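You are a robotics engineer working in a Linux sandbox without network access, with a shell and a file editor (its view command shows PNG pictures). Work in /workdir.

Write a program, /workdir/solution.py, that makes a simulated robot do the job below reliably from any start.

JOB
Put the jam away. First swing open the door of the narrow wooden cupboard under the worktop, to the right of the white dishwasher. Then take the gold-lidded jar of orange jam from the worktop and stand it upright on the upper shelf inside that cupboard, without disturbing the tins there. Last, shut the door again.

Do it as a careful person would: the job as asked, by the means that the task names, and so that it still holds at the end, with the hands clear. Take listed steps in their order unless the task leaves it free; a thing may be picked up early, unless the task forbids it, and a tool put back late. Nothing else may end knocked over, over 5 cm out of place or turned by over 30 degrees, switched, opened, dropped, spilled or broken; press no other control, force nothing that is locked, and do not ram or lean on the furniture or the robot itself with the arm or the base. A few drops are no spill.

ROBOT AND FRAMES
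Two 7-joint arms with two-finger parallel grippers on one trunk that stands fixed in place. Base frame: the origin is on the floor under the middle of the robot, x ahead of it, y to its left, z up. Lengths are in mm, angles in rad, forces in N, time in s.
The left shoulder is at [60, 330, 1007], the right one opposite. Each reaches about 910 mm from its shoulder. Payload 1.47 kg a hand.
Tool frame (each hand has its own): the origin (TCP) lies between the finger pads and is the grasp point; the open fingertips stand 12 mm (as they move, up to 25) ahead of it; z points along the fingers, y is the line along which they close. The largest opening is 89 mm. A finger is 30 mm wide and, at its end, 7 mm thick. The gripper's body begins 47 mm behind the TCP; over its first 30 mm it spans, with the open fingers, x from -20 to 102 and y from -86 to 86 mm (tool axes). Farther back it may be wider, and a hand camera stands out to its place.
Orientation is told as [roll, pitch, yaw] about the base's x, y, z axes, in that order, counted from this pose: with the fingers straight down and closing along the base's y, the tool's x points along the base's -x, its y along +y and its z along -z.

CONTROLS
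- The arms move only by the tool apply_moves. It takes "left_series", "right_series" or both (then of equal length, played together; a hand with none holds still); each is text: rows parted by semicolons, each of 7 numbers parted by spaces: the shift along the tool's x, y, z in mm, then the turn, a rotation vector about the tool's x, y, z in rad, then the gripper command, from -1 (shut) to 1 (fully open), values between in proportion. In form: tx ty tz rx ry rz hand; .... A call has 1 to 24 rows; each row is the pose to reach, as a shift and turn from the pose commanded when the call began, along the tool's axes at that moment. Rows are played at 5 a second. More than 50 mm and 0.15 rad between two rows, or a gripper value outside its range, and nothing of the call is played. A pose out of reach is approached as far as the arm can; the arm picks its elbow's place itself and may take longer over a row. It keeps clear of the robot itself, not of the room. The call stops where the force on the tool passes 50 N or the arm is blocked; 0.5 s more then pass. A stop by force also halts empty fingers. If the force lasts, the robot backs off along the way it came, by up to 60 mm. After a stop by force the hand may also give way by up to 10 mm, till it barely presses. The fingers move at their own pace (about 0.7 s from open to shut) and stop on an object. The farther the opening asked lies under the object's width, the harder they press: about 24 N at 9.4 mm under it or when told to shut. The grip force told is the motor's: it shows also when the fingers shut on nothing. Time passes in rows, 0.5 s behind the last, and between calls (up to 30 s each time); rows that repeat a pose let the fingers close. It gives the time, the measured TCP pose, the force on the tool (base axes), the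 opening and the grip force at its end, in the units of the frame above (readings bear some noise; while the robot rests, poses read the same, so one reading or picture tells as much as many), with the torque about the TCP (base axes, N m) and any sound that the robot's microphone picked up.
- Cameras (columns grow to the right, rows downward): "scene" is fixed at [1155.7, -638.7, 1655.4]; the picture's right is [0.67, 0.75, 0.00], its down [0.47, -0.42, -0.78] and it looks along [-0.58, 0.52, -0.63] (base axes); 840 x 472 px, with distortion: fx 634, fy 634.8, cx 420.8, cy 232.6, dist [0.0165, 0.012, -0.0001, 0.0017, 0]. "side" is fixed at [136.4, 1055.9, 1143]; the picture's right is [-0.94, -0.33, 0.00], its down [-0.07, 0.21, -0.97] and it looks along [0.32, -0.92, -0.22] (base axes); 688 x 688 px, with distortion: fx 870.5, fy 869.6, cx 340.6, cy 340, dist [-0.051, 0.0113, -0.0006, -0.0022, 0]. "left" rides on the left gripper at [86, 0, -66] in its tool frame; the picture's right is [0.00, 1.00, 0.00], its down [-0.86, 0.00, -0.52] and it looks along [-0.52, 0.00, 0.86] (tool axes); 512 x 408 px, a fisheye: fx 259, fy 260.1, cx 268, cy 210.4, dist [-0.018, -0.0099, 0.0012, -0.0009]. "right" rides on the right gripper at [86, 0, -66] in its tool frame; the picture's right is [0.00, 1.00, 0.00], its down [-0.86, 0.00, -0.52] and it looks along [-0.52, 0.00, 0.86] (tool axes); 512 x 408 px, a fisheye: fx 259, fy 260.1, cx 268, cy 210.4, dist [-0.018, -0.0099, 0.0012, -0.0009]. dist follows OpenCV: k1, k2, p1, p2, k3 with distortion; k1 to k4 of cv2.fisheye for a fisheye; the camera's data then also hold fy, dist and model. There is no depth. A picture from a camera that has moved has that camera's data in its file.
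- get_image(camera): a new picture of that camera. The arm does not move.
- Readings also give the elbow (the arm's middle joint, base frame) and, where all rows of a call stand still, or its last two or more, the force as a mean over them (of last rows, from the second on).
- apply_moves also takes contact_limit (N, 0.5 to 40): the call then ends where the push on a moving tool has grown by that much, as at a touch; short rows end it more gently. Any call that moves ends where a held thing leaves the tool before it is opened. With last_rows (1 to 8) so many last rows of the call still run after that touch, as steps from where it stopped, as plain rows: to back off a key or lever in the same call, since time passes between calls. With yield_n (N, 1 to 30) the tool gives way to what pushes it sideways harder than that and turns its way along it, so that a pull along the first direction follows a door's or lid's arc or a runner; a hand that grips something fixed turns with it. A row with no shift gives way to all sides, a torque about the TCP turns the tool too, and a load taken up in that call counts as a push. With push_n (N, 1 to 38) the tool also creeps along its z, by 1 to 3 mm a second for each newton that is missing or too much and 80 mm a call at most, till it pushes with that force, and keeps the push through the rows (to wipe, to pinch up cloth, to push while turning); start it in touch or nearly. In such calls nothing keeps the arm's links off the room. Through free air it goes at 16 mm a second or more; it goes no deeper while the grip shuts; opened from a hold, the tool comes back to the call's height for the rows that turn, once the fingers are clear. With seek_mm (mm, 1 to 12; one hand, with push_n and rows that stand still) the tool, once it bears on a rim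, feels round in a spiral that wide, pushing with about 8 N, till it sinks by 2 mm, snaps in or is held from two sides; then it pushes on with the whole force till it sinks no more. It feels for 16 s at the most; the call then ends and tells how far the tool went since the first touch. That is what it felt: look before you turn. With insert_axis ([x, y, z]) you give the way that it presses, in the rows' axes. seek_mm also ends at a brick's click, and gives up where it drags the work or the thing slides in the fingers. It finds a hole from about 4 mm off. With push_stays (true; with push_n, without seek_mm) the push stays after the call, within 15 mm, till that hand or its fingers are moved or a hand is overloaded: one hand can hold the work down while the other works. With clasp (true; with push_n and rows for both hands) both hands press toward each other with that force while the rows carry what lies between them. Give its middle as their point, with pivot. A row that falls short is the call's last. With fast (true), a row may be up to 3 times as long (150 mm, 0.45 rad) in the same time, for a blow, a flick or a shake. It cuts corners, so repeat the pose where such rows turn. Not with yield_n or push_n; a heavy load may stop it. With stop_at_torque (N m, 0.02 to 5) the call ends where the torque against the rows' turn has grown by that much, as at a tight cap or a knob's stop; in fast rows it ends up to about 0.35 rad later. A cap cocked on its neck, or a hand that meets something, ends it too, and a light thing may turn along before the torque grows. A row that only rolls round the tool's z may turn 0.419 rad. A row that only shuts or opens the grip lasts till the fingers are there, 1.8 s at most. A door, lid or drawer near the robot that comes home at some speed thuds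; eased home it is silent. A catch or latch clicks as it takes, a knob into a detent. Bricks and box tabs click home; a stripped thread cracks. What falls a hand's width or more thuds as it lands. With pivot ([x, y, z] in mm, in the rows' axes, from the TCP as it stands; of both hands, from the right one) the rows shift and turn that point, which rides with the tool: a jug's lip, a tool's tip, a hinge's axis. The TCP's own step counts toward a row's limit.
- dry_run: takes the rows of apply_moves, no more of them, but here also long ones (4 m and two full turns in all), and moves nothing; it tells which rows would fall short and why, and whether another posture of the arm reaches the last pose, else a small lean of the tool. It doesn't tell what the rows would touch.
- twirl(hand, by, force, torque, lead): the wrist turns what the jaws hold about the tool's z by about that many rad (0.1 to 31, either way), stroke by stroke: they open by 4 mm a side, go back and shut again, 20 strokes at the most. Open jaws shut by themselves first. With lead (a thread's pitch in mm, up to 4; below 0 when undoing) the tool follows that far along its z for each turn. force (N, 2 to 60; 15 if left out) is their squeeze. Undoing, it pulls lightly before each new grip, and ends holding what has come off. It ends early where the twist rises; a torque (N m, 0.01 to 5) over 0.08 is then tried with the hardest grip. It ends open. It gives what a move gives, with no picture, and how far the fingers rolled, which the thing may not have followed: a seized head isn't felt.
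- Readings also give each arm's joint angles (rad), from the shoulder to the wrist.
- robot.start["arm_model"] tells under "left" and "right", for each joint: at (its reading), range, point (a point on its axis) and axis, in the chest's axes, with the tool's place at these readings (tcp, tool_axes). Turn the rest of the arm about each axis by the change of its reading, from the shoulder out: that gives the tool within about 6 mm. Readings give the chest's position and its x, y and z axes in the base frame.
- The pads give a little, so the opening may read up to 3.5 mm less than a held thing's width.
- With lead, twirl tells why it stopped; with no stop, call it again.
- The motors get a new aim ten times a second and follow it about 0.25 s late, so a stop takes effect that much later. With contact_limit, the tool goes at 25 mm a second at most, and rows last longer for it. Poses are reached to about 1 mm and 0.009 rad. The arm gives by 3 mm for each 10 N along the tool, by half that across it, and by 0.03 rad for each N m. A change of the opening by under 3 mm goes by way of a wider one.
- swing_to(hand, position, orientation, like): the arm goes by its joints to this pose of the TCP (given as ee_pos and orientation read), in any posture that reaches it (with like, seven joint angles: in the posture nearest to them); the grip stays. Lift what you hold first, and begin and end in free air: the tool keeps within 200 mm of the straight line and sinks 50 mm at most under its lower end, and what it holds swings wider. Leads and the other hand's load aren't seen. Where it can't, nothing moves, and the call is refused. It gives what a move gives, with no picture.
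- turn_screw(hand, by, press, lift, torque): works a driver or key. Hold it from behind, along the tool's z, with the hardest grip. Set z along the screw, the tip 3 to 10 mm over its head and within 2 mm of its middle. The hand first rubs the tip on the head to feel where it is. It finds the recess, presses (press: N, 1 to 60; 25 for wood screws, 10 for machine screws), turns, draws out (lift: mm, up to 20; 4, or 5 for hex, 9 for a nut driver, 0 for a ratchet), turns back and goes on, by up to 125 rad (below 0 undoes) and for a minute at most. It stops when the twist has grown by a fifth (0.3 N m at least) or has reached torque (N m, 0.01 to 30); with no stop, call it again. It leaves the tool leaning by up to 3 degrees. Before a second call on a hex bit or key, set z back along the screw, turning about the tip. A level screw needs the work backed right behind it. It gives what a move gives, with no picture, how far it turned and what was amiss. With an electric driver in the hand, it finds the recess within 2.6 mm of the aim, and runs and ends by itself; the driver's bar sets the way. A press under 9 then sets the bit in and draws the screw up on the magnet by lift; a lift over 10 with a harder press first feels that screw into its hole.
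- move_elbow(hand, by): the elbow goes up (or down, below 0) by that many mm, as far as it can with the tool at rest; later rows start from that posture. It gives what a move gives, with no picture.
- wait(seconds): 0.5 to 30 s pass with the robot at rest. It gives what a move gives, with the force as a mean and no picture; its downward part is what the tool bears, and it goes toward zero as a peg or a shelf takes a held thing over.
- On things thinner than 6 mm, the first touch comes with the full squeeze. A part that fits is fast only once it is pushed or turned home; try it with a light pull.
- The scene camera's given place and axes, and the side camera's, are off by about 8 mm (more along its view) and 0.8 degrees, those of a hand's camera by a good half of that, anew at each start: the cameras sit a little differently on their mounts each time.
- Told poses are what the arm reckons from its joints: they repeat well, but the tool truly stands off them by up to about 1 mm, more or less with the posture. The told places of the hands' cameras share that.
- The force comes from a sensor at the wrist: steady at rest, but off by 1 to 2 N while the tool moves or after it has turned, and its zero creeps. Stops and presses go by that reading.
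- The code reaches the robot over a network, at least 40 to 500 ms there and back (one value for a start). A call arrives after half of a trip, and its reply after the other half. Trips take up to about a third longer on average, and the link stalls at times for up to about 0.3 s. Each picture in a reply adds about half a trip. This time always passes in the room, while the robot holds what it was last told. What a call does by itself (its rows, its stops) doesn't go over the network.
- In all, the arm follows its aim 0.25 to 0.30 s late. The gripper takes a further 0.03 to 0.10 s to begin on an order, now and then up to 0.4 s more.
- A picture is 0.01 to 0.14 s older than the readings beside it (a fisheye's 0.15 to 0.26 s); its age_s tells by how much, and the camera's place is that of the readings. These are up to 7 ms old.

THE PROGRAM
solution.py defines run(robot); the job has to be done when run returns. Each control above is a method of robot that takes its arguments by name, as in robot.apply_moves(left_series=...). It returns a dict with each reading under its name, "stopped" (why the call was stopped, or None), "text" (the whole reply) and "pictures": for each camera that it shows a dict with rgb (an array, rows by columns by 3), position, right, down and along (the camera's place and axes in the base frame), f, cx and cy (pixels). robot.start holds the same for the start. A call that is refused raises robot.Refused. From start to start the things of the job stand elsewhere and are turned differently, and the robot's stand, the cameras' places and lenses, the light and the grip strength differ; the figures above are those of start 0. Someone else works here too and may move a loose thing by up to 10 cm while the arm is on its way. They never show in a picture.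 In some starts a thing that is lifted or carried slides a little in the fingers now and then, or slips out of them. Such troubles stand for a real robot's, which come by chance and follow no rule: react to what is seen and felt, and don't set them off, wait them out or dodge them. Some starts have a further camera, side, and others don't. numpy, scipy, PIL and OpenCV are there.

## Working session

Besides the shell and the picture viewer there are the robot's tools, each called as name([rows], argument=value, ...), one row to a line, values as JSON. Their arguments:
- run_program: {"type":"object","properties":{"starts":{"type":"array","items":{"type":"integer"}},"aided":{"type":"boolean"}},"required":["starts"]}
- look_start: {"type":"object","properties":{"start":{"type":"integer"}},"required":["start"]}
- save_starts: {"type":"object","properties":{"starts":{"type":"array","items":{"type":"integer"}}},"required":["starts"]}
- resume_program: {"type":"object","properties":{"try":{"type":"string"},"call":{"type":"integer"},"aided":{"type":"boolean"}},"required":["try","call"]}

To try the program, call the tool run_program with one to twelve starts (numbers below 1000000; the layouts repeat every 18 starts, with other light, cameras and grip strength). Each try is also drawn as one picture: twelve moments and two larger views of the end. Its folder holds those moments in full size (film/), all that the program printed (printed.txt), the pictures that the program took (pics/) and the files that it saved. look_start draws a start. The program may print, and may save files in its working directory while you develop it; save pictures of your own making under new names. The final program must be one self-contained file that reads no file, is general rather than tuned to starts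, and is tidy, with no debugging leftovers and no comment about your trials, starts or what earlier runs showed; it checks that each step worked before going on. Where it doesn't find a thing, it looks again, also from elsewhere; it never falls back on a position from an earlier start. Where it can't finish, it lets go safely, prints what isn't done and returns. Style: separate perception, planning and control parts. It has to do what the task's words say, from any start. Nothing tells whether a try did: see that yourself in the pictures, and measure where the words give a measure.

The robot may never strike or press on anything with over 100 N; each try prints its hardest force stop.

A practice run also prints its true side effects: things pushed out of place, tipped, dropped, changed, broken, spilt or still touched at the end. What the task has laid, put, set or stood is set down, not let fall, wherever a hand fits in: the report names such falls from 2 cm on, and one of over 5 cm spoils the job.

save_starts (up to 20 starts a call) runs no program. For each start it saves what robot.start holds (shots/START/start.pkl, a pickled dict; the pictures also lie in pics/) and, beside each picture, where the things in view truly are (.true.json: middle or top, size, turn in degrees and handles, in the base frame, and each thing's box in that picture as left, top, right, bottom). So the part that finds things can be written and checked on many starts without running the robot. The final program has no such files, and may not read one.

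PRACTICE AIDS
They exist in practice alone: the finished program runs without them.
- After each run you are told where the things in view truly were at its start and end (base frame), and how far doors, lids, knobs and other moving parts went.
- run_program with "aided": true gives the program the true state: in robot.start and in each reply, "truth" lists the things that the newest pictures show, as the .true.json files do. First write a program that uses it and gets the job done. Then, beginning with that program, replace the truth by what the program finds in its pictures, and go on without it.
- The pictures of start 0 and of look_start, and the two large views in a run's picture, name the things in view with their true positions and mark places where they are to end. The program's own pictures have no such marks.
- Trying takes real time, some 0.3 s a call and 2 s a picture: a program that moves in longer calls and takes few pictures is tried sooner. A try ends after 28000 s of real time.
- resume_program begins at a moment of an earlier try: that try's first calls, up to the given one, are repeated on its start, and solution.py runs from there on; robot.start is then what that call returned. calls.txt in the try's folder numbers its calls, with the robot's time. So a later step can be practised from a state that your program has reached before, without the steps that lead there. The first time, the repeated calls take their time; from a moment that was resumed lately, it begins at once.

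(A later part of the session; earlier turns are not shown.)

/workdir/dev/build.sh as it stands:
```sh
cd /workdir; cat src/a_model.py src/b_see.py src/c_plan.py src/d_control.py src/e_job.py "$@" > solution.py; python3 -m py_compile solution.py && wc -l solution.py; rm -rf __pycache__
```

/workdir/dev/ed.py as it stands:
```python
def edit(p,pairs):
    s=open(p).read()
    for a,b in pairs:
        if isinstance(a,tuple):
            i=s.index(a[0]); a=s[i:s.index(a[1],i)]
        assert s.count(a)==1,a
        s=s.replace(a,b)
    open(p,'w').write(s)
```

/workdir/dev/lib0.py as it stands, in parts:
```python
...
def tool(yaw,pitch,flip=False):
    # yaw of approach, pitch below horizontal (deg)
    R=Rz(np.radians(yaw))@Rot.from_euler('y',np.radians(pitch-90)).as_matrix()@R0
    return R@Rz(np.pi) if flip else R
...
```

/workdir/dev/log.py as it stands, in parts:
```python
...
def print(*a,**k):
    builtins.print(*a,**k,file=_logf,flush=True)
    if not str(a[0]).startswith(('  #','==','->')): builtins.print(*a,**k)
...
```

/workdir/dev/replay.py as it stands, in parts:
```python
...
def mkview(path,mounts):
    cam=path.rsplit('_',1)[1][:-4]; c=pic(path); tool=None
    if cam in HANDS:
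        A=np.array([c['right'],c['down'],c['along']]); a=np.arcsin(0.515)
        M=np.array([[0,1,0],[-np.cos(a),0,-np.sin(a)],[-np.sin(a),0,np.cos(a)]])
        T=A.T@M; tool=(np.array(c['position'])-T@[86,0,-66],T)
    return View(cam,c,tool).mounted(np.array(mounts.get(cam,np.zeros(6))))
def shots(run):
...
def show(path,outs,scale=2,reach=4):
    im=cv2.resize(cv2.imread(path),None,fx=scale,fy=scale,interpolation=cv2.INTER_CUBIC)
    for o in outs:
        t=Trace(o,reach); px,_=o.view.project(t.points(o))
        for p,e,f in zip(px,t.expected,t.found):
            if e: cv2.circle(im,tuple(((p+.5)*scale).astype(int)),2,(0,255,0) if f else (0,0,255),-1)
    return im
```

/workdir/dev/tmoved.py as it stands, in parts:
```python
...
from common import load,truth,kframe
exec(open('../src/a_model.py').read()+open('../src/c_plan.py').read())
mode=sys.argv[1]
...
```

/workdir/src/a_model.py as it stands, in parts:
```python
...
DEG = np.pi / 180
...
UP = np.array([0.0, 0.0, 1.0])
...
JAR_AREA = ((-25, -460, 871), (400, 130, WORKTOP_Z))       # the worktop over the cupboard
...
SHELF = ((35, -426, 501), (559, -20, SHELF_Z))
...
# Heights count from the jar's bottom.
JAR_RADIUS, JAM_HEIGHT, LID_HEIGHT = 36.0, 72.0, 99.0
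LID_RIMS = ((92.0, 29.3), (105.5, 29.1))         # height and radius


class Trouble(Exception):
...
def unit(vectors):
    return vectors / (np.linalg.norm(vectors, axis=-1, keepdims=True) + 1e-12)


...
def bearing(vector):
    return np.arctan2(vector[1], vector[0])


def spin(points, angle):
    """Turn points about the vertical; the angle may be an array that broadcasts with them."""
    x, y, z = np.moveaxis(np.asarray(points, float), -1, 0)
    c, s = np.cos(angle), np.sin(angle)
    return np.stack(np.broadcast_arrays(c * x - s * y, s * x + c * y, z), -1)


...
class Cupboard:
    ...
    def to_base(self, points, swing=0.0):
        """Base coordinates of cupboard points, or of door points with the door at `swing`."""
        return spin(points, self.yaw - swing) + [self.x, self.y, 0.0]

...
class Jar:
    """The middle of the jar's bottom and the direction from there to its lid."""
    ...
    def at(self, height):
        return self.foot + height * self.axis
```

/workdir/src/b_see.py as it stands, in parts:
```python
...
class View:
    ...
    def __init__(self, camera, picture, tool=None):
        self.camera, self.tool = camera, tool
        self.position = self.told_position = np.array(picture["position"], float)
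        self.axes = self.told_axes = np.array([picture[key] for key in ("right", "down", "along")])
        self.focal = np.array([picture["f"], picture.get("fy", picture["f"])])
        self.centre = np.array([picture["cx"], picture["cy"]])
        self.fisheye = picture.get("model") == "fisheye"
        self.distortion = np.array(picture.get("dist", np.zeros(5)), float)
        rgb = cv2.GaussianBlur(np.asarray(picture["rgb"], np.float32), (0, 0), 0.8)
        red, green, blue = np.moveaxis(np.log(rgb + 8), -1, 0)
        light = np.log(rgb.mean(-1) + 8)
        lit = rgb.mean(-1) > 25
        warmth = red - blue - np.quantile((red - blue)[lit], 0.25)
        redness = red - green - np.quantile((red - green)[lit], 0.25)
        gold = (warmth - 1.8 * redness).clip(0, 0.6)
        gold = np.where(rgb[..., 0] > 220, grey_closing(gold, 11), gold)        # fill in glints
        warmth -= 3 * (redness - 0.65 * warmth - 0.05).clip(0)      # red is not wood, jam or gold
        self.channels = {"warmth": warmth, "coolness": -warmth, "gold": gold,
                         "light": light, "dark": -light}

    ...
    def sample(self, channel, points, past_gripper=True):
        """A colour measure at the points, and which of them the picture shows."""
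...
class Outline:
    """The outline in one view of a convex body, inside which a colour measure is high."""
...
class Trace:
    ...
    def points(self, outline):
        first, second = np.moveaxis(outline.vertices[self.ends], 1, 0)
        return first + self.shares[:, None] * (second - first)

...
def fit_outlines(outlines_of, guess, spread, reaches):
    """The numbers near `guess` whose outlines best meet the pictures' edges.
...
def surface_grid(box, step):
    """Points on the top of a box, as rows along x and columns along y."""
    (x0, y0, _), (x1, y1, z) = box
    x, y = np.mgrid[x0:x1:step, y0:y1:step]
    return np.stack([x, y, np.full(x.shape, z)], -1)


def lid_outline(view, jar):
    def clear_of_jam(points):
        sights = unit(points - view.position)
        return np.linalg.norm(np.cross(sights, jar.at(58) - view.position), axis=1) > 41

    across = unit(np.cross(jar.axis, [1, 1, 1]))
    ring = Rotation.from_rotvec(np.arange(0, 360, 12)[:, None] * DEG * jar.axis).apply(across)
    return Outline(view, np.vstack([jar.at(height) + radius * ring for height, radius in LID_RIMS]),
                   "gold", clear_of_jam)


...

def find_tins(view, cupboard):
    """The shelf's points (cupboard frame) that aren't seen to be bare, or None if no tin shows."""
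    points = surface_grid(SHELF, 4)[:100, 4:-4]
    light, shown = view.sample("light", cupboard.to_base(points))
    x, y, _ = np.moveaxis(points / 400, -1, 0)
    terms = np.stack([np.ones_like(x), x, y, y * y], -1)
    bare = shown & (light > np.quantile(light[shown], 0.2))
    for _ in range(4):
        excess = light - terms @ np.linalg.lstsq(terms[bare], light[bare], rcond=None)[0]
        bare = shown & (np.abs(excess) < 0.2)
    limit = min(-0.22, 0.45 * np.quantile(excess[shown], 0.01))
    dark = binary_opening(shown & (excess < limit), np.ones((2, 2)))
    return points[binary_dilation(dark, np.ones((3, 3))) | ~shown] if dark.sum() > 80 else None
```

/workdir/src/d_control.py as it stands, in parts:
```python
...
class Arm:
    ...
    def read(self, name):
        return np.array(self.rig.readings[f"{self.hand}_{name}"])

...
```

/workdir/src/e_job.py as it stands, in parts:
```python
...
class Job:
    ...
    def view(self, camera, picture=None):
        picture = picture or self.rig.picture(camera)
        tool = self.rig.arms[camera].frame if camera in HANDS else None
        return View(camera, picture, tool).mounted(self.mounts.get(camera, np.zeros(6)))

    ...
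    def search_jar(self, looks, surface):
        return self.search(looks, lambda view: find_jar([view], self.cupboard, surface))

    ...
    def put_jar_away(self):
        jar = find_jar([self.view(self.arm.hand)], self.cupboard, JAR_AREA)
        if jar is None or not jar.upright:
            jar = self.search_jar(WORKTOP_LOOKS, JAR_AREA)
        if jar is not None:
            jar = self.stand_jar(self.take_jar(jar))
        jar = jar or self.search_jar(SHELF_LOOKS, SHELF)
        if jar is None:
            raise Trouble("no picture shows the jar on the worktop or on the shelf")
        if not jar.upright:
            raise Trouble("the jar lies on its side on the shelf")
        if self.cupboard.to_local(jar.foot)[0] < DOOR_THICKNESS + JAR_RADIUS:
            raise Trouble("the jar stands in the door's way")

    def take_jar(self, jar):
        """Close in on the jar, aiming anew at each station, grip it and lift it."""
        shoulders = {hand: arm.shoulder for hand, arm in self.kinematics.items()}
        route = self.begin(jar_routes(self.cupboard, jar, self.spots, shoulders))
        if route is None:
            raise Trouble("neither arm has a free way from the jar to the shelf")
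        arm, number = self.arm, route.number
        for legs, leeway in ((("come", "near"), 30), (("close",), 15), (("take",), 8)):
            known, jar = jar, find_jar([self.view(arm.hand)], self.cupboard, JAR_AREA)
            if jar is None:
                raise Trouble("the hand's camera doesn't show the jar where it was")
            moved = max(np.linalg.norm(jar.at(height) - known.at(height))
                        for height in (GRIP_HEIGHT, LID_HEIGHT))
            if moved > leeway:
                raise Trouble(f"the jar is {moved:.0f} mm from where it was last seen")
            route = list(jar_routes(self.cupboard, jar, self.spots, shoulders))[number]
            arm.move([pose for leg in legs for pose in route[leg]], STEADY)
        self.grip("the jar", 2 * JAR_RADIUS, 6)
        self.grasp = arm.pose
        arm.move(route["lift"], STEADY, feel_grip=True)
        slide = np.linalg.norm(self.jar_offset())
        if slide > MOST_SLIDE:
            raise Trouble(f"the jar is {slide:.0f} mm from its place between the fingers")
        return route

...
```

View /tmp/m.png

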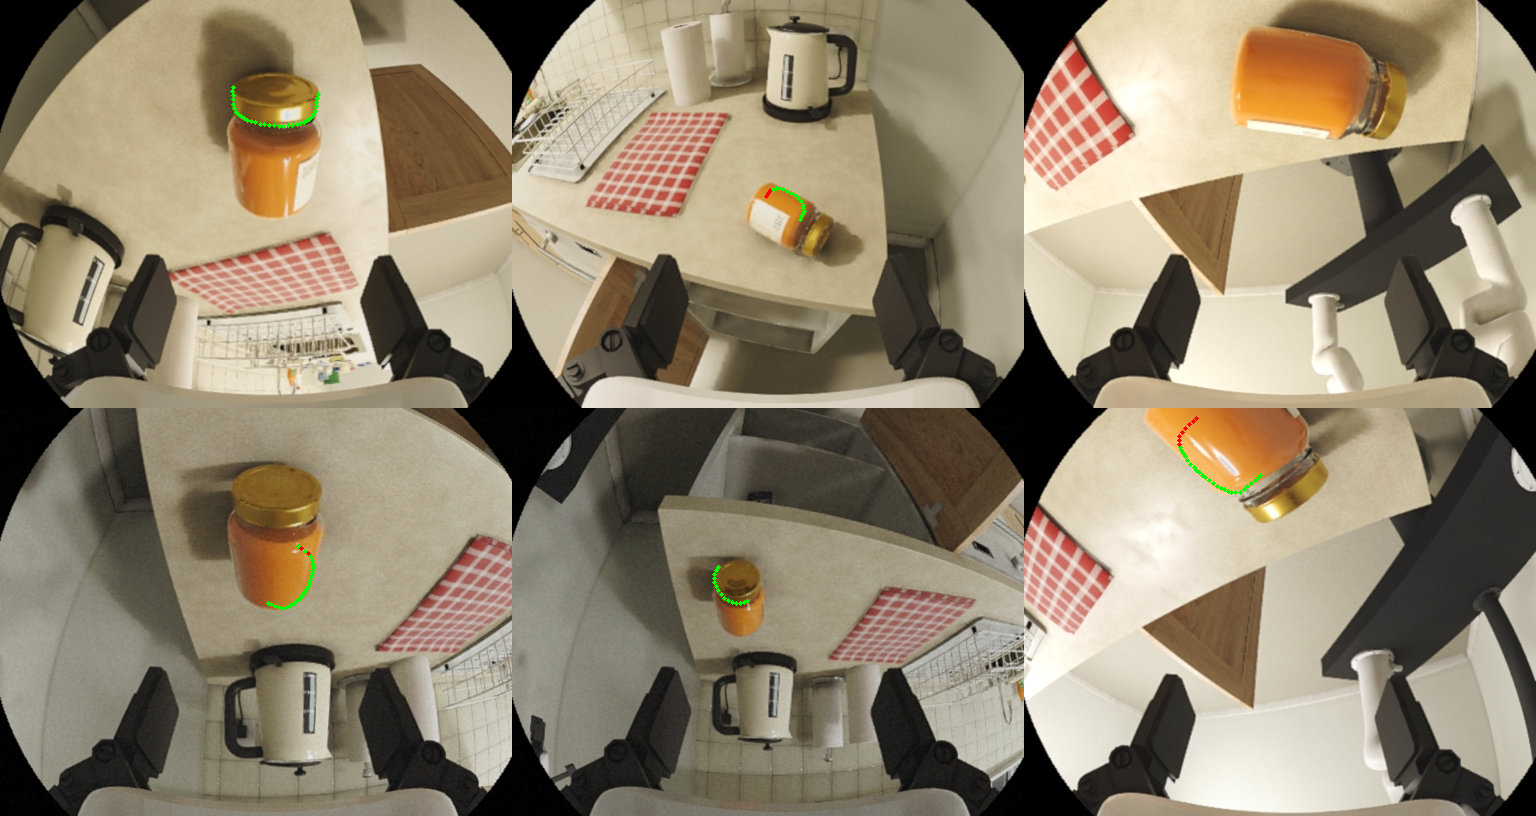

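```bash
cd /workdir && cp src/b_see.py /tmp/b_see_old.py && cat > dev/tjar.py <<'E'
exec(open('dev/replay.py').read())
import os,time,collections
st=collections.defaultdict(list);bad=[];seen=set();t0=time.time();n=0
for run in sys.argv[1:]:
    for s in shots(run):
        if s['use']!='find_jar' or s['jar'] is None: continue
        v=mkview(s['path'],s['mounts']); key=(run,*(v.position/5).round())
        if key in seen: continue
        seen.add(key);n+=1
        j=find_jar(v,s['cup'],JAR_AREA if s['jar'][2]>800 else SHELF)
        up=s['tilt']<45; d=np.linalg.norm(v.position-s['jar'])
        kind='lying' if not up else 'shelf' if s['jar'][2]<800 else 'close' if d<185 else 'near' if d<300 else 'far'
        e=999 if j is None else 500 if j.upright!=up else np.linalg.norm((j.at(51)-s['jar'])[:2])
        st[kind].append(e)
        if e>{'far':20,'near':8,'lying':0}.get(kind,5):
            print(s['path'][5:],kind,round(d),round(e,1),j and round(bearing(j.axis)/DEG))
            if e>8: bad.append(show(s['path'],jar_outlines(v,j) if j else [],1))
for k,e in st.items(): print(k,len(e),np.quantile(e,[.5,.9,1]))
print('s/pic',(time.time()-t0)/n)
if bad:
    bad=(bad+[bad[0]*0]*2)[:min(6,(len(bad)+2)//3*3)]
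    cv2.imwrite(os.environ.get('O','/tmp/m.png'),np.vstack([np.hstack(bad[i:i+3]) for i in range(0,len(bad),3)]))
E
python3 - <<'E'
exec(open('dev/ed.py').read())
edit('src/a_model.py',[
("JAR_RADIUS, JAM_HEIGHT, LID_HEIGHT = 36.0, 72.0, 99.0","JAR_RADIUS, LID_HEIGHT = 36.0, 99.0"),
("# height and radius\n","# height and radius\nJAM_RIMS = ((3.0, 29.0), (10.0, 34.0), (72.0, 34.0), (82.0, 28.0))\n"),
])
edit('src/b_see.py',[
('"gold": gold,\n                         "light"','"gold": gold,\n                         "redness": redness, "light"'),
(('def lid_outline','def find_tins'),
'''def jar_outlines(view, jar):
    """The lid's outline and, of a lying jar, the jam's too, which tells the way that it points."""
    def clear_of_jam(points):
        sights = unit(points - view.position)
        return np.linalg.norm(np.cross(sights, jar.at(58) - view.position), axis=1) > 41

    def body(rims):
        return np.vstack([jar.at(height) + radius * ring for height, radius in rims])

    across = unit(np.cross(jar.axis, [1, 1, 1]))
    ring = Rotation.from_rotvec(np.arange(0, 360, 12)[:, None] * DEG * jar.axis).apply(across)
    lid = Outline(view, body(LID_RIMS), "gold", clear_of_jam)
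    return [lid] if jar.upright else [lid, Outline(view, body(JAM_RIMS), "warmth")]


def colour_share(view, channel, low, high, points):
    """The share of the points (first index) at which a colour measure is high rather than low."""
    values, shown = view.sample(channel, np.array(points))
    return (shown * ((values - low) / (high - low)).clip(0, 1)).mean(0)


def lid_scores(view, jars):
    """How well each of an array of jars puts a lid on a gold patch of its size, over jam."""
    lid, jam = jars.at(LID_HEIGHT), jars.at(72)
    sight = unit(lid - view.position)
    across = unit(np.cross(sight, jars.axis))
    back, beyond = np.cross(jars.axis, across), np.cross(across, sight)
    rim = 18 + 30 * np.abs((back * beyond).sum(-1, keepdims=True))
    on_lid = [lid + 22 * way for way in (across, -across, back, -back)]
    off_lid = [lid + 44 * across, lid - 44 * across, lid + rim * beyond]
    on_jam = [jam + side * across - 28 * back for side in (-15, 15)]
    return (colour_share(view, "gold", 0.22, 0.42, on_lid)
            - colour_share(view, "gold", 0.22, 0.42, off_lid)
            + colour_share(view, "warmth", 0.4, 0.8, on_jam) / 3)


def body_scores(view, jars):
    """How well each of an array of jars fills an orange patch of its size, redder than its lid."""
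    across = unit(np.cross(jars.foot - view.position, jars.axis))
    inside, beside = ([jars.at(height) + side * across for height in (10, 40, 68) for side in sides]
                      for sides in ((-24, 0, 24), (-46, 46)))
    lid = [jars.at(LID_HEIGHT) + side * across for side in (-22, 22)]
    return (colour_share(view, "warmth", 0.4, 0.8, inside) - colour_share(view, "warmth", 0.4, 0.8, beside)
            + colour_share(view, "redness", 0.3, 0.5, inside) / 2 - colour_share(view, "redness", 0.3, 0.5, lid) / 2)


def fit_jar(view, rough, spread, reaches):
    """The jar near a rough one that meets the picture's edges, and the share that it meets."""
    def unpack(numbers):
        axis = spin(rough.axis, numbers[3])
        return Jar(rough.at(LID_HEIGHT) + numbers[:3] - LID_HEIGHT * axis, axis)

    numbers, tally = fit_outlines(lambda trial: jar_outlines(view, unpack(trial)),
                                  np.zeros(4), [*spread, 0.3], reaches)
    met, expected = tally.sum(0)
    return unpack(numbers), met / max(expected, 12)


def find_jar(view, cupboard, surface):
    """The jar that stands or lies on a surface, or None."""
    places = cupboard.to_base(surface_grid(surface, 9)).reshape(-1, 3)
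    headings = spin([1, 0, 0], np.arange(0, 360, 15) * DEG)
    standing = Jar(places, np.tile(UP, (len(places), 1)))
    axes = np.tile(headings, (len(places), 1))
    lying = Jar(np.repeat(places + JAR_RADIUS * UP, len(headings), 0) - 45 * axes, axes)
    found = []
    for jars in (standing, lying):
        lids = lid_scores(view, jars)
        likely = np.flatnonzero(lids > 0.55)
        if len(likely):
            scores = lids[likely] + body_scores(view, Jar(jars.foot[likely], jars.axis[likely]))
            best = likely[scores.argmax()]
            jar, share = fit_jar(view, Jar(jars.foot[best], jars.axis[best]), (15, 15, 1), (10, 6, 4))
            if __import__('os').environ.get('DBG'): print('   ',jar.upright,round(lids[best],2),round(scores.max(),2),round(share,2))
            if share > 0.4:
                found.append((share + scores.max(), jar))
    return max(found, key=lambda entry: entry[0])[1] if found else None


def measure_held_jar(view):
    """The upright jar between the fingers of the hand that took the view, or None."""
    offsets = np.array(list(product(range(-24, 25, 4), range(-24, 25, 4), range(-104, -35, 4))))
    jars = Jar(view.tool[0] + offsets, np.tile(UP, (len(offsets), 1)))
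    scores = lid_scores(view, jars)
    rough = Jar(jars.foot[scores > scores.max() - 0.05].mean(0), UP)
    jar, share = fit_jar(view, rough, (10, 10, 10), (30, 16, 8, 4))
    return jar if share > 0.4 else None


'''),
])
s=open('src/e_job.py').read()
s=s.replace('find_jar([view],','find_jar(view,').replace('find_jar([self.view(self.arm.hand)],','find_jar(self.view(self.arm.hand),').replace('find_jar([self.view(arm.hand)],','find_jar(self.view(arm.hand),')
open('src/e_job.py','w').write(s)
E
export OMP_NUM_THREADS=1; (DBG=1 python3 dev/tjar.py runs/014_start12 runs/014_start8 > /tmp/p1.txt 2>&1 & O=/tmp/m2.png python3 dev/tjar.py runs/013* runs/009* runs/010* > /tmp/p2.txt 2>&1; wait); grep -B2 -E "lying|far|near|close|s/pic" /tmp/p1.txt | tr '\n' ' ' | sed 's/ \+\(True\)/\n\1/g' | sed 's/014_start//;s/pics.//'; echo; cat /tmp/p2.txt
```

```text
True 0.83 1.76 0.28     False 1.27 2.29 0.57 12/106_right.png lying 209 0.6 -158
True 0.61 1.1 0.86     False 1.33 2.15 0.65 12/114_right.png lying 356 4.7 -155
True 0.8 1.7 0.19     False 0.75 2.1 0.68 12/122_right.png lying 181 1.3 -159
True 0.58 1.63 0.0     False 1.14 2.23 0.42 12/141_right.png lying 193 1.8 -156
True 0.58 1.7 0.0     False 1.3 2.23 0.41 12/179_right.png lying 181 1.1 -159
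True 0.83 1.72 0.17     False 0.76 2.12 0.65 12/198_right.png lying 182 1.3 -159     False 0.67 1.8 0.79 014_start8/pics/058_left.png far 408 500 -56 --
True 0.83 1.95 0.39     False 1.31 2.58 0.71 8/125_left.png lying 207 1.3 142
True 0.57 1.21 0.24     False 0.96 1.76 0.82 8/141_right.png lying 168 2.7 141
True 1.08 2.04 0.61     False 1.29 2.57 0.77 8/150_right.png lying 375 1.9 142
True 1.0 2.1 0.47     False 1.33 2.45 0.74 8/156_right.png lying 275 1.0 141
True 1.05 2.18 0.47     False 1.29 2.55 0.73 8/171_right.png lying 275 1.2 141
True 0.83 1.48 0.22     False 1.33 2.12 0.48 8/185_right.png lying 188 5.4 -37
True 0.78 1.71 0.36     False 1.33 2.53 0.72 8/193_right.png lying 372 2.6 143
True 0.67 1.74 0.12     False 0.97 1.65 0.26 8/199_right.png lying 166 999 None far 3 [  3.9 400.8 500. ] near 4 [2.1 2.7 2.9] close 2 [1.5 1.8 1.8] lying 14 [  1.6   5.2 999. ] s/pic 1.5289403562960417 
013_start20/pics/053_right.png far 402 500 -19
013_start20002/pics/061_left.png far 418 500 -34
013_start300003/pics/057_left.png far 383 500 -64
013_start32/pics/067_left.png far 386 999 None
013_start32/pics/076_left.png far 403 500 -44
013_start77777/pics/061_left.png far 433 23.0 0
near 63 [1.5 2.7 6.4]
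close 31 [1.4 2.3 2.7]
shelf 28 [1.5 3.5 4.9]
far 12 [ 14.2 500.  999. ]
s/pic 1.3906791548230755
```

```bash
cd /workdir && wc -l src/*.py && cat src/b_see.py
```

```text
  141 src/a_model.py
  371 src/b_see.py
  367 src/c_plan.py
  145 src/d_control.py
  323 src/e_job.py
 1347 total
# ======================================================================================
# Perception
# ======================================================================================

MOUNT_SPREAD = [3, 3, 5, 0.006, 0.006, 0.006]    # of a hand camera's place and turn
# The open gripper's right half in the tool frame: its pad, and all that hides the room.
FINGER_PAD = ((-14.5, 44.4, -20), (14.5, 51.7, 11))
GRIPPER_HALF = (((-19, 39, -35), (19, 57, 17)), ((-22, 30, -80), (26, 95, -17)),
                ((-40, 0, -150), (36, 60, -43)))
LEAST_STEP = {"warmth": 0.1, "coolness": 0.1, "gold": 0.13, "light": 0.12, "dark": 0.25}


def corners(box):
    return np.array(list(product(*zip(*box))), float)


def crosses(eye, points, box):
    """Which of the lines from the eye to the points pass through the box."""
    ends = (np.array(box, float) - eye[..., None, :]) / (points - eye + 1e-9)[..., None, :]
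    return ends.min(-2).max(-1).clip(0) < ends.max(-2).min(-1).clip(None, 1)


class View:
    """A picture, the camera that took it, and the colour measures that things are found by."""

    def __init__(self, camera, picture, tool=None):
        self.camera, self.tool = camera, tool
        self.position = self.told_position = np.array(picture["position"], float)
        self.axes = self.told_axes = np.array([picture[key] for key in ("right", "down", "along")])
        self.focal = np.array([picture["f"], picture.get("fy", picture["f"])])
        self.centre = np.array([picture["cx"], picture["cy"]])
        self.fisheye = picture.get("model") == "fisheye"
        self.distortion = np.array(picture.get("dist", np.zeros(5)), float)
        rgb = cv2.GaussianBlur(np.asarray(picture["rgb"], np.float32), (0, 0), 0.8)
        red, green, blue = np.moveaxis(np.log(rgb + 8), -1, 0)
        light = np.log(rgb.mean(-1) + 8)
        lit = rgb.mean(-1) > 25
        warmth = red - blue - np.quantile((red - blue)[lit], 0.25)
        redness = red - green - np.quantile((red - green)[lit], 0.25)
        gold = (warmth - 1.8 * redness).clip(0, 0.6)
        gold = np.where(rgb[..., 0] > 220, grey_closing(gold, 11), gold)        # fill in glints
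        warmth -= 3 * (redness - 0.65 * warmth - 0.05).clip(0)      # red is not wood, jam or gold
        self.channels = {"warmth": warmth, "coolness": -warmth, "gold": gold,
                         "redness": redness, "light": light, "dark": -light}

    def mounted(self, error):
        """This view with its camera shifted and turned by `error`, in the camera's axes."""
        view = copy(self)
        view.position = self.told_position + error[:3] @ self.told_axes
        view.axes = Rotation.from_rotvec(error[3:]).as_matrix() @ self.told_axes
        return view

    def project(self, points):
        """The pixels of points, and which of them lie in the picture."""
        x, y, z = np.moveaxis((points - self.position) @ self.axes.T, -1, 0)
        aside = np.hypot(x, y) + 1e-9
        angle = np.arctan2(aside, z)
        if self.fisheye:
            scale = angle * np.polyval([*self.distortion[3::-1], 1], angle ** 2) / aside
            x, y, inside = x * scale, y * scale, angle < 1.03
        else:
            k1, k2, p1, p2, k3 = self.distortion
            x, y, inside = x / z.clip(1), y / z.clip(1), angle < 0.95
            square = x * x + y * y
            scale = np.polyval([k3, k2, k1, 1], square) + 2 * (p1 * y + p2 * x)
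            x, y = x * scale + p2 * square, y * scale + p1 * square
        pixels = np.stack([x, y], -1) * self.focal + self.centre
        size = np.array(self.channels["light"].shape[::-1])
        return pixels, inside & ((pixels > 1) & (pixels < size - 2)).all(-1)

    def sample(self, channel, points, past_gripper=True):
        """A colour measure at the points, and which of them the picture shows."""
        pixels, shown = self.project(points)
        if past_gripper and self.tool is not None:
            eye, local = self.to_tool(self.position), self.to_tool(points)
            for mirror, box in product(([1, 1, 1], [1, -1, 1]), GRIPPER_HALF):
                shown &= ~crosses(eye * mirror, local * mirror, box)
        values = map_coordinates(self.channels[channel], np.moveaxis(pixels[..., ::-1], -1, 0),
                                 order=1, mode="nearest")
        return values, shown

    def to_tool(self, points):
        return (points - self.tool[0]) @ self.tool[1]


@dataclass
class Outline:
    """The outline in one view of a convex body, inside which a colour measure is high."""
    view: View
    vertices: np.ndarray
    channel: str
    wanted: callable = None         # tells which points of the outline are to be used
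    past_gripper: bool = True
    reach: float = np.inf           # it is left out of wider searches, which could mislead it


class Trace:
    """The edges that a picture shows near an outline, within `reach` pixels."""

    def __init__(self, outline, reach):
        view = outline.view
        hull = ConvexHull(np.vstack([outline.vertices, view.position]), qhull_options="QJ")
        grazing = hull.simplices.max(1) == len(outline.vertices)
        ends = np.sort(hull.simplices[grazing], axis=1)[:, :2]
        sights = unit(outline.vertices[ends] - view.position)
        counts = np.ceil(np.linalg.norm(sights[:, 0] - sights[:, 1], axis=1) / 0.02).astype(int)
        self.ends = np.repeat(ends, counts, axis=0)
        self.shares = np.array([(step + 0.5) / count for count in counts for step in range(count)])
        self.outward = np.repeat(hull.equations[grazing, :3], counts, axis=0)

        points = self.points(outline)
        offsets = np.arange(-reach - 2, reach + 2.1, 0.5)[:, None] / view.focal[0]
        ranges = np.linalg.norm(points - view.position, axis=1, keepdims=True)
        probes = points[:, None] + offsets * (ranges * self.outward)[:, None]
        values, shown = view.sample(outline.channel, probes, outline.past_gripper)
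        steps = (values[:, :-8] - values[:, 8:]) * (shown[:, :-8] & shown[:, 8:])
        near_best = np.abs(np.arange(steps.shape[1]) - steps.argmax(1)[:, None]) <= 5
        weights = (steps - 0.6 * steps.max(1, keepdims=True)).clip(0) * near_best + 1e-12
        edges = (weights[..., None] * probes[:, 4:-4]).sum(1) / weights.sum(1, keepdims=True)
        self.rays = unit(edges - view.position) @ view.axes.T
        self.expected = shown[:, 2 * reach:2 * reach + 9].all(1)
        if outline.wanted:
            self.expected &= outline.wanted(points)
        self.found = (self.expected & (steps.max(1) > LEAST_STEP[outline.channel])
                      & (reach <= outline.reach))

    def points(self, outline):
        first, second = np.moveaxis(outline.vertices[self.ends], 1, 0)
        return first + self.shares[:, None] * (second - first)

    def misses(self, outline):
        """By how many pixels this outline lies outside each edge that was found."""
        view = outline.view
        apart = unit(self.points(outline) - view.position) - self.rays @ view.axes
        return view.focal[0] * (apart * self.outward).sum(1)[self.found]


def fit_outlines(outlines_of, guess, spread, reaches):
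    """The numbers near `guess` whose outlines best meet the pictures' edges.

    Also returns, for each outline, how many of its points met an edge and how many should have.
    """
    guess, spread = np.array(guess, float), np.array(spread, float)
    change = np.zeros(len(guess))
    for reach in reaches:
        traces = [Trace(outline, reach) for outline in outlines_of(guess + spread * change)]

        def misses_at(trial):
            outlines = outlines_of(guess + spread * trial)
            return [trace.misses(outline) for trace, outline in zip(traces, outlines)]

        def residuals(trial):
            misses, scale = np.concatenate(misses_at(trial)), reach / 4
            return np.r_[scale * np.sign(misses) * np.sqrt(np.log1p((misses / scale) ** 2)), trial]

        change = least_squares(residuals, change, method="lm", ftol=1e-3).x
    return guess + spread * change, np.array(
        [((np.abs(misses) < 2).sum(), trace.expected.sum())
         for trace, misses in zip(traces, misses_at(change))])


def well_met(tally, least_points, least_share):
    met, expected = tally.reshape(-1, 2).sum(0)
    return met >= max(least_points, least_share * expected)


def finger_outlines(view):
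    def clear_of_linkage(points):
        _, y, z = view.to_tool(points).T
        return (z > 1) | ((np.abs(y) < 45) & (z > -18))

    position, axes = view.tool
    return [Outline(view, position + (corners(FINGER_PAD) * [1, side, 1]) @ axes.T, "dark",
                    clear_of_linkage, past_gripper=False) for side in (-1, 1)]


def door_outline(view, cupboard):
    def past_worktop(points):
        return ~crosses(cupboard.to_local(view.position), cupboard.to_local(points), WORKTOP)

    return Outline(view, cupboard.to_base(corners(DOOR), cupboard.door), "warmth", past_worktop)


def worktop_outlines(view, cupboard):
    """The worktop's bright top, and its lower edge where that passes before the shut door."""
    def near_corner(points):
        x, y, _ = cupboard.to_local(points).T
        return (x < 330) & (y < 300)

    def before_door(points):
        x, y, z = cupboard.to_local(points).T
        return (x < 0) & (-DOOR_WIDTH < y) & (y < 0) & (z < WORKTOP_Z - 20)

    low, high = np.array(WORKTOP).clip(None, [400, 400, WORKTOP_Z])
    top = corners((low, high))[1::2]
    return [Outline(view, cupboard.to_base(top), "light", near_corner, reach=5),
            Outline(view, cupboard.to_base(corners((low, high))), "coolness", before_door)]


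def cupboard_scores(views, places):
    """How well each (x, y, yaw) puts a wooden door where wood is seen, with none round it."""
    face = np.array(list(product([0], np.arange(-560, 250, 75), np.arange(230, 800, 110))), float)
    wooden = np.where((face[:, 1] < 0) & (face[:, 1] > -DOOR_WIDTH), 1.0, -1.0)
    origins, yaws = places * [1, 1, 0], places[:, 2]
    points = spin(face, yaws[:, None]) + origins[:, None]
    scores = np.zeros(len(places))
    for view in views:
        eyes = spin(view.position - origins, -yaws)[:, None]
        warmth, shown = view.sample("warmth", points)
        shown &= ~crosses(eyes, face, WORKTOP)
        facing = np.sqrt(unit(face - eyes)[..., 0].clip(0))
        wood = ((warmth - 0.2) / 0.15).clip(0, 1)
        scores += (shown * facing * np.where(wooden > 0, wood - 0.3, -wood)).sum(1)
    return scores


def find_cupboard(views):
    """A rough place of the cupboard from views of its shut door."""
    steps = np.array([60, 60, 10 * DEG])
    places = np.array(list(product(np.arange(450, 1000, steps[0]), np.arange(-450, 600, steps[1]),
                                   np.arange(-80 * DEG, 55 * DEG, steps[2]))))
    for kept in (40, 20, 10):
        best = places[np.argsort(-cupboard_scores(views, places))[:kept]]
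        steps /= 2
        places = (best[:, None] + steps * list(product((-1, 0, 1), repeat=3))).reshape(-1, 3)
        places = np.unique(places.round(4), axis=0)
    return Cupboard(*places[cupboard_scores(views, places).argmax()])


def fit_cupboard(views, rough):
    """The cupboard's exact place and the hand cameras' mounting errors, or None if it isn't there."""
    def unpack(numbers):
        return Cupboard(*numbers[:3]), dict(zip(HANDS, numbers[3:].reshape(2, 6)))

    def outlines_of(numbers):
        cupboard, mounts = unpack(numbers)
        mounted = [view.mounted(mounts[view.camera]) for view in views]
        return [door_outline(view, cupboard) for view in mounted] + [
            outline for view in mounted
            for outline in worktop_outlines(view, cupboard) + finger_outlines(view)]

    numbers, tally = fit_outlines(outlines_of, np.r_[rough.x, rough.y, rough.yaw, np.zeros(12)],
                                  [50, 50, 0.1] + 2 * MOUNT_SPREAD, (24, 24, 16, 10, 6, 5, 3))
    return unpack(numbers) if well_met(tally[:len(views)], 50, 0.5) else None


def measure_door(view, cupboard):
    """The angle that the door stands at, or None if the view doesn't show it."""
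    def outlines_of(numbers):
        return [door_outline(view, replace(cupboard, door=numbers[0]))]

    def support(angle):
        return Trace(outlines_of([angle])[0], 5).found.sum()

    guesses = [cupboard.door, max(np.arange(0, 110, 1.5) * DEG, key=support)]
    (angle,), tally = max((fit_outlines(outlines_of, [guess], [0.2], (12, 6, 4))
                           for guess in guesses), key=lambda fit: fit[1][0, 0])
    return angle if well_met(tally, 25, 0.4) else None


def surface_grid(box, step):
    """Points on the top of a box, as rows along x and columns along y."""
    (x0, y0, _), (x1, y1, z) = box
    x, y = np.mgrid[x0:x1:step, y0:y1:step]
    return np.stack([x, y, np.full(x.shape, z)], -1)


def jar_outlines(view, jar):
    """The lid's outline and, of a lying jar, the jam's too, which tells the way that it points."""
    def clear_of_jam(points):
        sights = unit(points - view.position)
        return np.linalg.norm(np.cross(sights, jar.at(58) - view.position), axis=1) > 41

    def body(rims):
        return np.vstack([jar.at(height) + radius * ring for height, radius in rims])

    across = unit(np.cross(jar.axis, [1, 1, 1]))
    ring = Rotation.from_rotvec(np.arange(0, 360, 12)[:, None] * DEG * jar.axis).apply(across)
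    lid = Outline(view, body(LID_RIMS), "gold", clear_of_jam)
    return [lid] if jar.upright else [lid, Outline(view, body(JAM_RIMS), "warmth")]


def colour_share(view, channel, low, high, points):
    """The share of the points (first index) at which a colour measure is high rather than low."""
    values, shown = view.sample(channel, np.array(points))
    return (shown * ((values - low) / (high - low)).clip(0, 1)).mean(0)


def lid_scores(view, jars):
    """How well each of an array of jars puts a lid on a gold patch of its size, over jam."""
    lid, jam = jars.at(LID_HEIGHT), jars.at(72)
    sight = unit(lid - view.position)
    across = unit(np.cross(sight, jars.axis))
    back, beyond = np.cross(jars.axis, across), np.cross(across, sight)
    rim = 18 + 30 * np.abs((back * beyond).sum(-1, keepdims=True))
    on_lid = [lid + 22 * way for way in (across, -across, back, -back)]
    off_lid = [lid + 44 * across, lid - 44 * across, lid + rim * beyond]
    on_jam = [jam + side * across - 28 * back for side in (-15, 15)]
    return (colour_share(view, "gold", 0.22, 0.42, on_lid)
            - colour_share(view, "gold", 0.22, 0.42, off_lid)
            + colour_share(view, "warmth", 0.4, 0.8, on_jam) / 3)


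def body_scores(view, jars):
    """How well each of an array of jars fills an orange patch of its size, redder than its lid."""
    across = unit(np.cross(jars.foot - view.position, jars.axis))
    inside, beside = ([jars.at(height) + side * across for height in (10, 40, 68) for side in sides]
                      for sides in ((-24, 0, 24), (-46, 46)))
    lid = [jars.at(LID_HEIGHT) + side * across for side in (-22, 22)]
    return (colour_share(view, "warmth", 0.4, 0.8, inside) - colour_share(view, "warmth", 0.4, 0.8, beside)
            + colour_share(view, "redness", 0.3, 0.5, inside) / 2 - colour_share(view, "redness", 0.3, 0.5, lid) / 2)


def fit_jar(view, rough, spread, reaches):
    """The jar near a rough one that meets the picture's edges, and the share that it meets."""
    def unpack(numbers):
        axis = spin(rough.axis, numbers[3])
        return Jar(rough.at(LID_HEIGHT) + numbers[:3] - LID_HEIGHT * axis, axis)

    numbers, tally = fit_outlines(lambda trial: jar_outlines(view, unpack(trial)),
                                  np.zeros(4), [*spread, 0.3], reaches)
    met, expected = tally.sum(0)
    return unpack(numbers), met / max(expected, 12)


def find_jar(view, cupboard, surface):
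    """The jar that stands or lies on a surface, or None."""
    places = cupboard.to_base(surface_grid(surface, 9)).reshape(-1, 3)
    headings = spin([1, 0, 0], np.arange(0, 360, 15) * DEG)
    standing = Jar(places, np.tile(UP, (len(places), 1)))
    axes = np.tile(headings, (len(places), 1))
    lying = Jar(np.repeat(places + JAR_RADIUS * UP, len(headings), 0) - 45 * axes, axes)
    found = []
    for jars in (standing, lying):
        lids = lid_scores(view, jars)
        likely = np.flatnonzero(lids > 0.55)
        if len(likely):
            scores = lids[likely] + body_scores(view, Jar(jars.foot[likely], jars.axis[likely]))
            best = likely[scores.argmax()]
            jar, share = fit_jar(view, Jar(jars.foot[best], jars.axis[best]), (15, 15, 1), (10, 6, 4))
            if __import__('os').environ.get('DBG'): print('   ',jar.upright,round(lids[best],2),round(scores.max(),2),round(share,2))
            if share > 0.4:
                found.append((share + scores.max(), jar))
    return max(found, key=lambda entry: entry[0])[1] if found else None


def measure_held_jar(view):
    """The upright jar between the fingers of the hand that took the view, or None."""
    offsets = np.array(list(product(range(-24, 25, 4), range(-24, 25, 4), range(-104, -35, 4))))
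    jars = Jar(view.tool[0] + offsets, np.tile(UP, (len(offsets), 1)))
    scores = lid_scores(view, jars)
    rough = Jar(jars.foot[scores > scores.max() - 0.05].mean(0), UP)
    jar, share = fit_jar(view, rough, (10, 10, 10), (30, 16, 8, 4))
    return jar if share > 0.4 else None


def find_tins(view, cupboard):
    """The shelf's points (cupboard frame) that aren't seen to be bare, or None if no tin shows."""
    points = surface_grid(SHELF, 4)[:100, 4:-4]
    light, shown = view.sample("light", cupboard.to_base(points))
    x, y, _ = np.moveaxis(points / 400, -1, 0)
    terms = np.stack([np.ones_like(x), x, y, y * y], -1)
    bare = shown & (light > np.quantile(light[shown], 0.2))
    for _ in range(4):
        excess = light - terms @ np.linalg.lstsq(terms[bare], light[bare], rcond=None)[0]
        bare = shown & (np.abs(excess) < 0.2)
    limit = min(-0.22, 0.45 * np.quantile(excess[shown], 0.01))
    dark = binary_opening(shown & (excess < limit), np.ones((2, 2)))
    return points[binary_dilation(dark, np.ones((3, 3))) | ~shown] if dark.sum() > 80 else None
```

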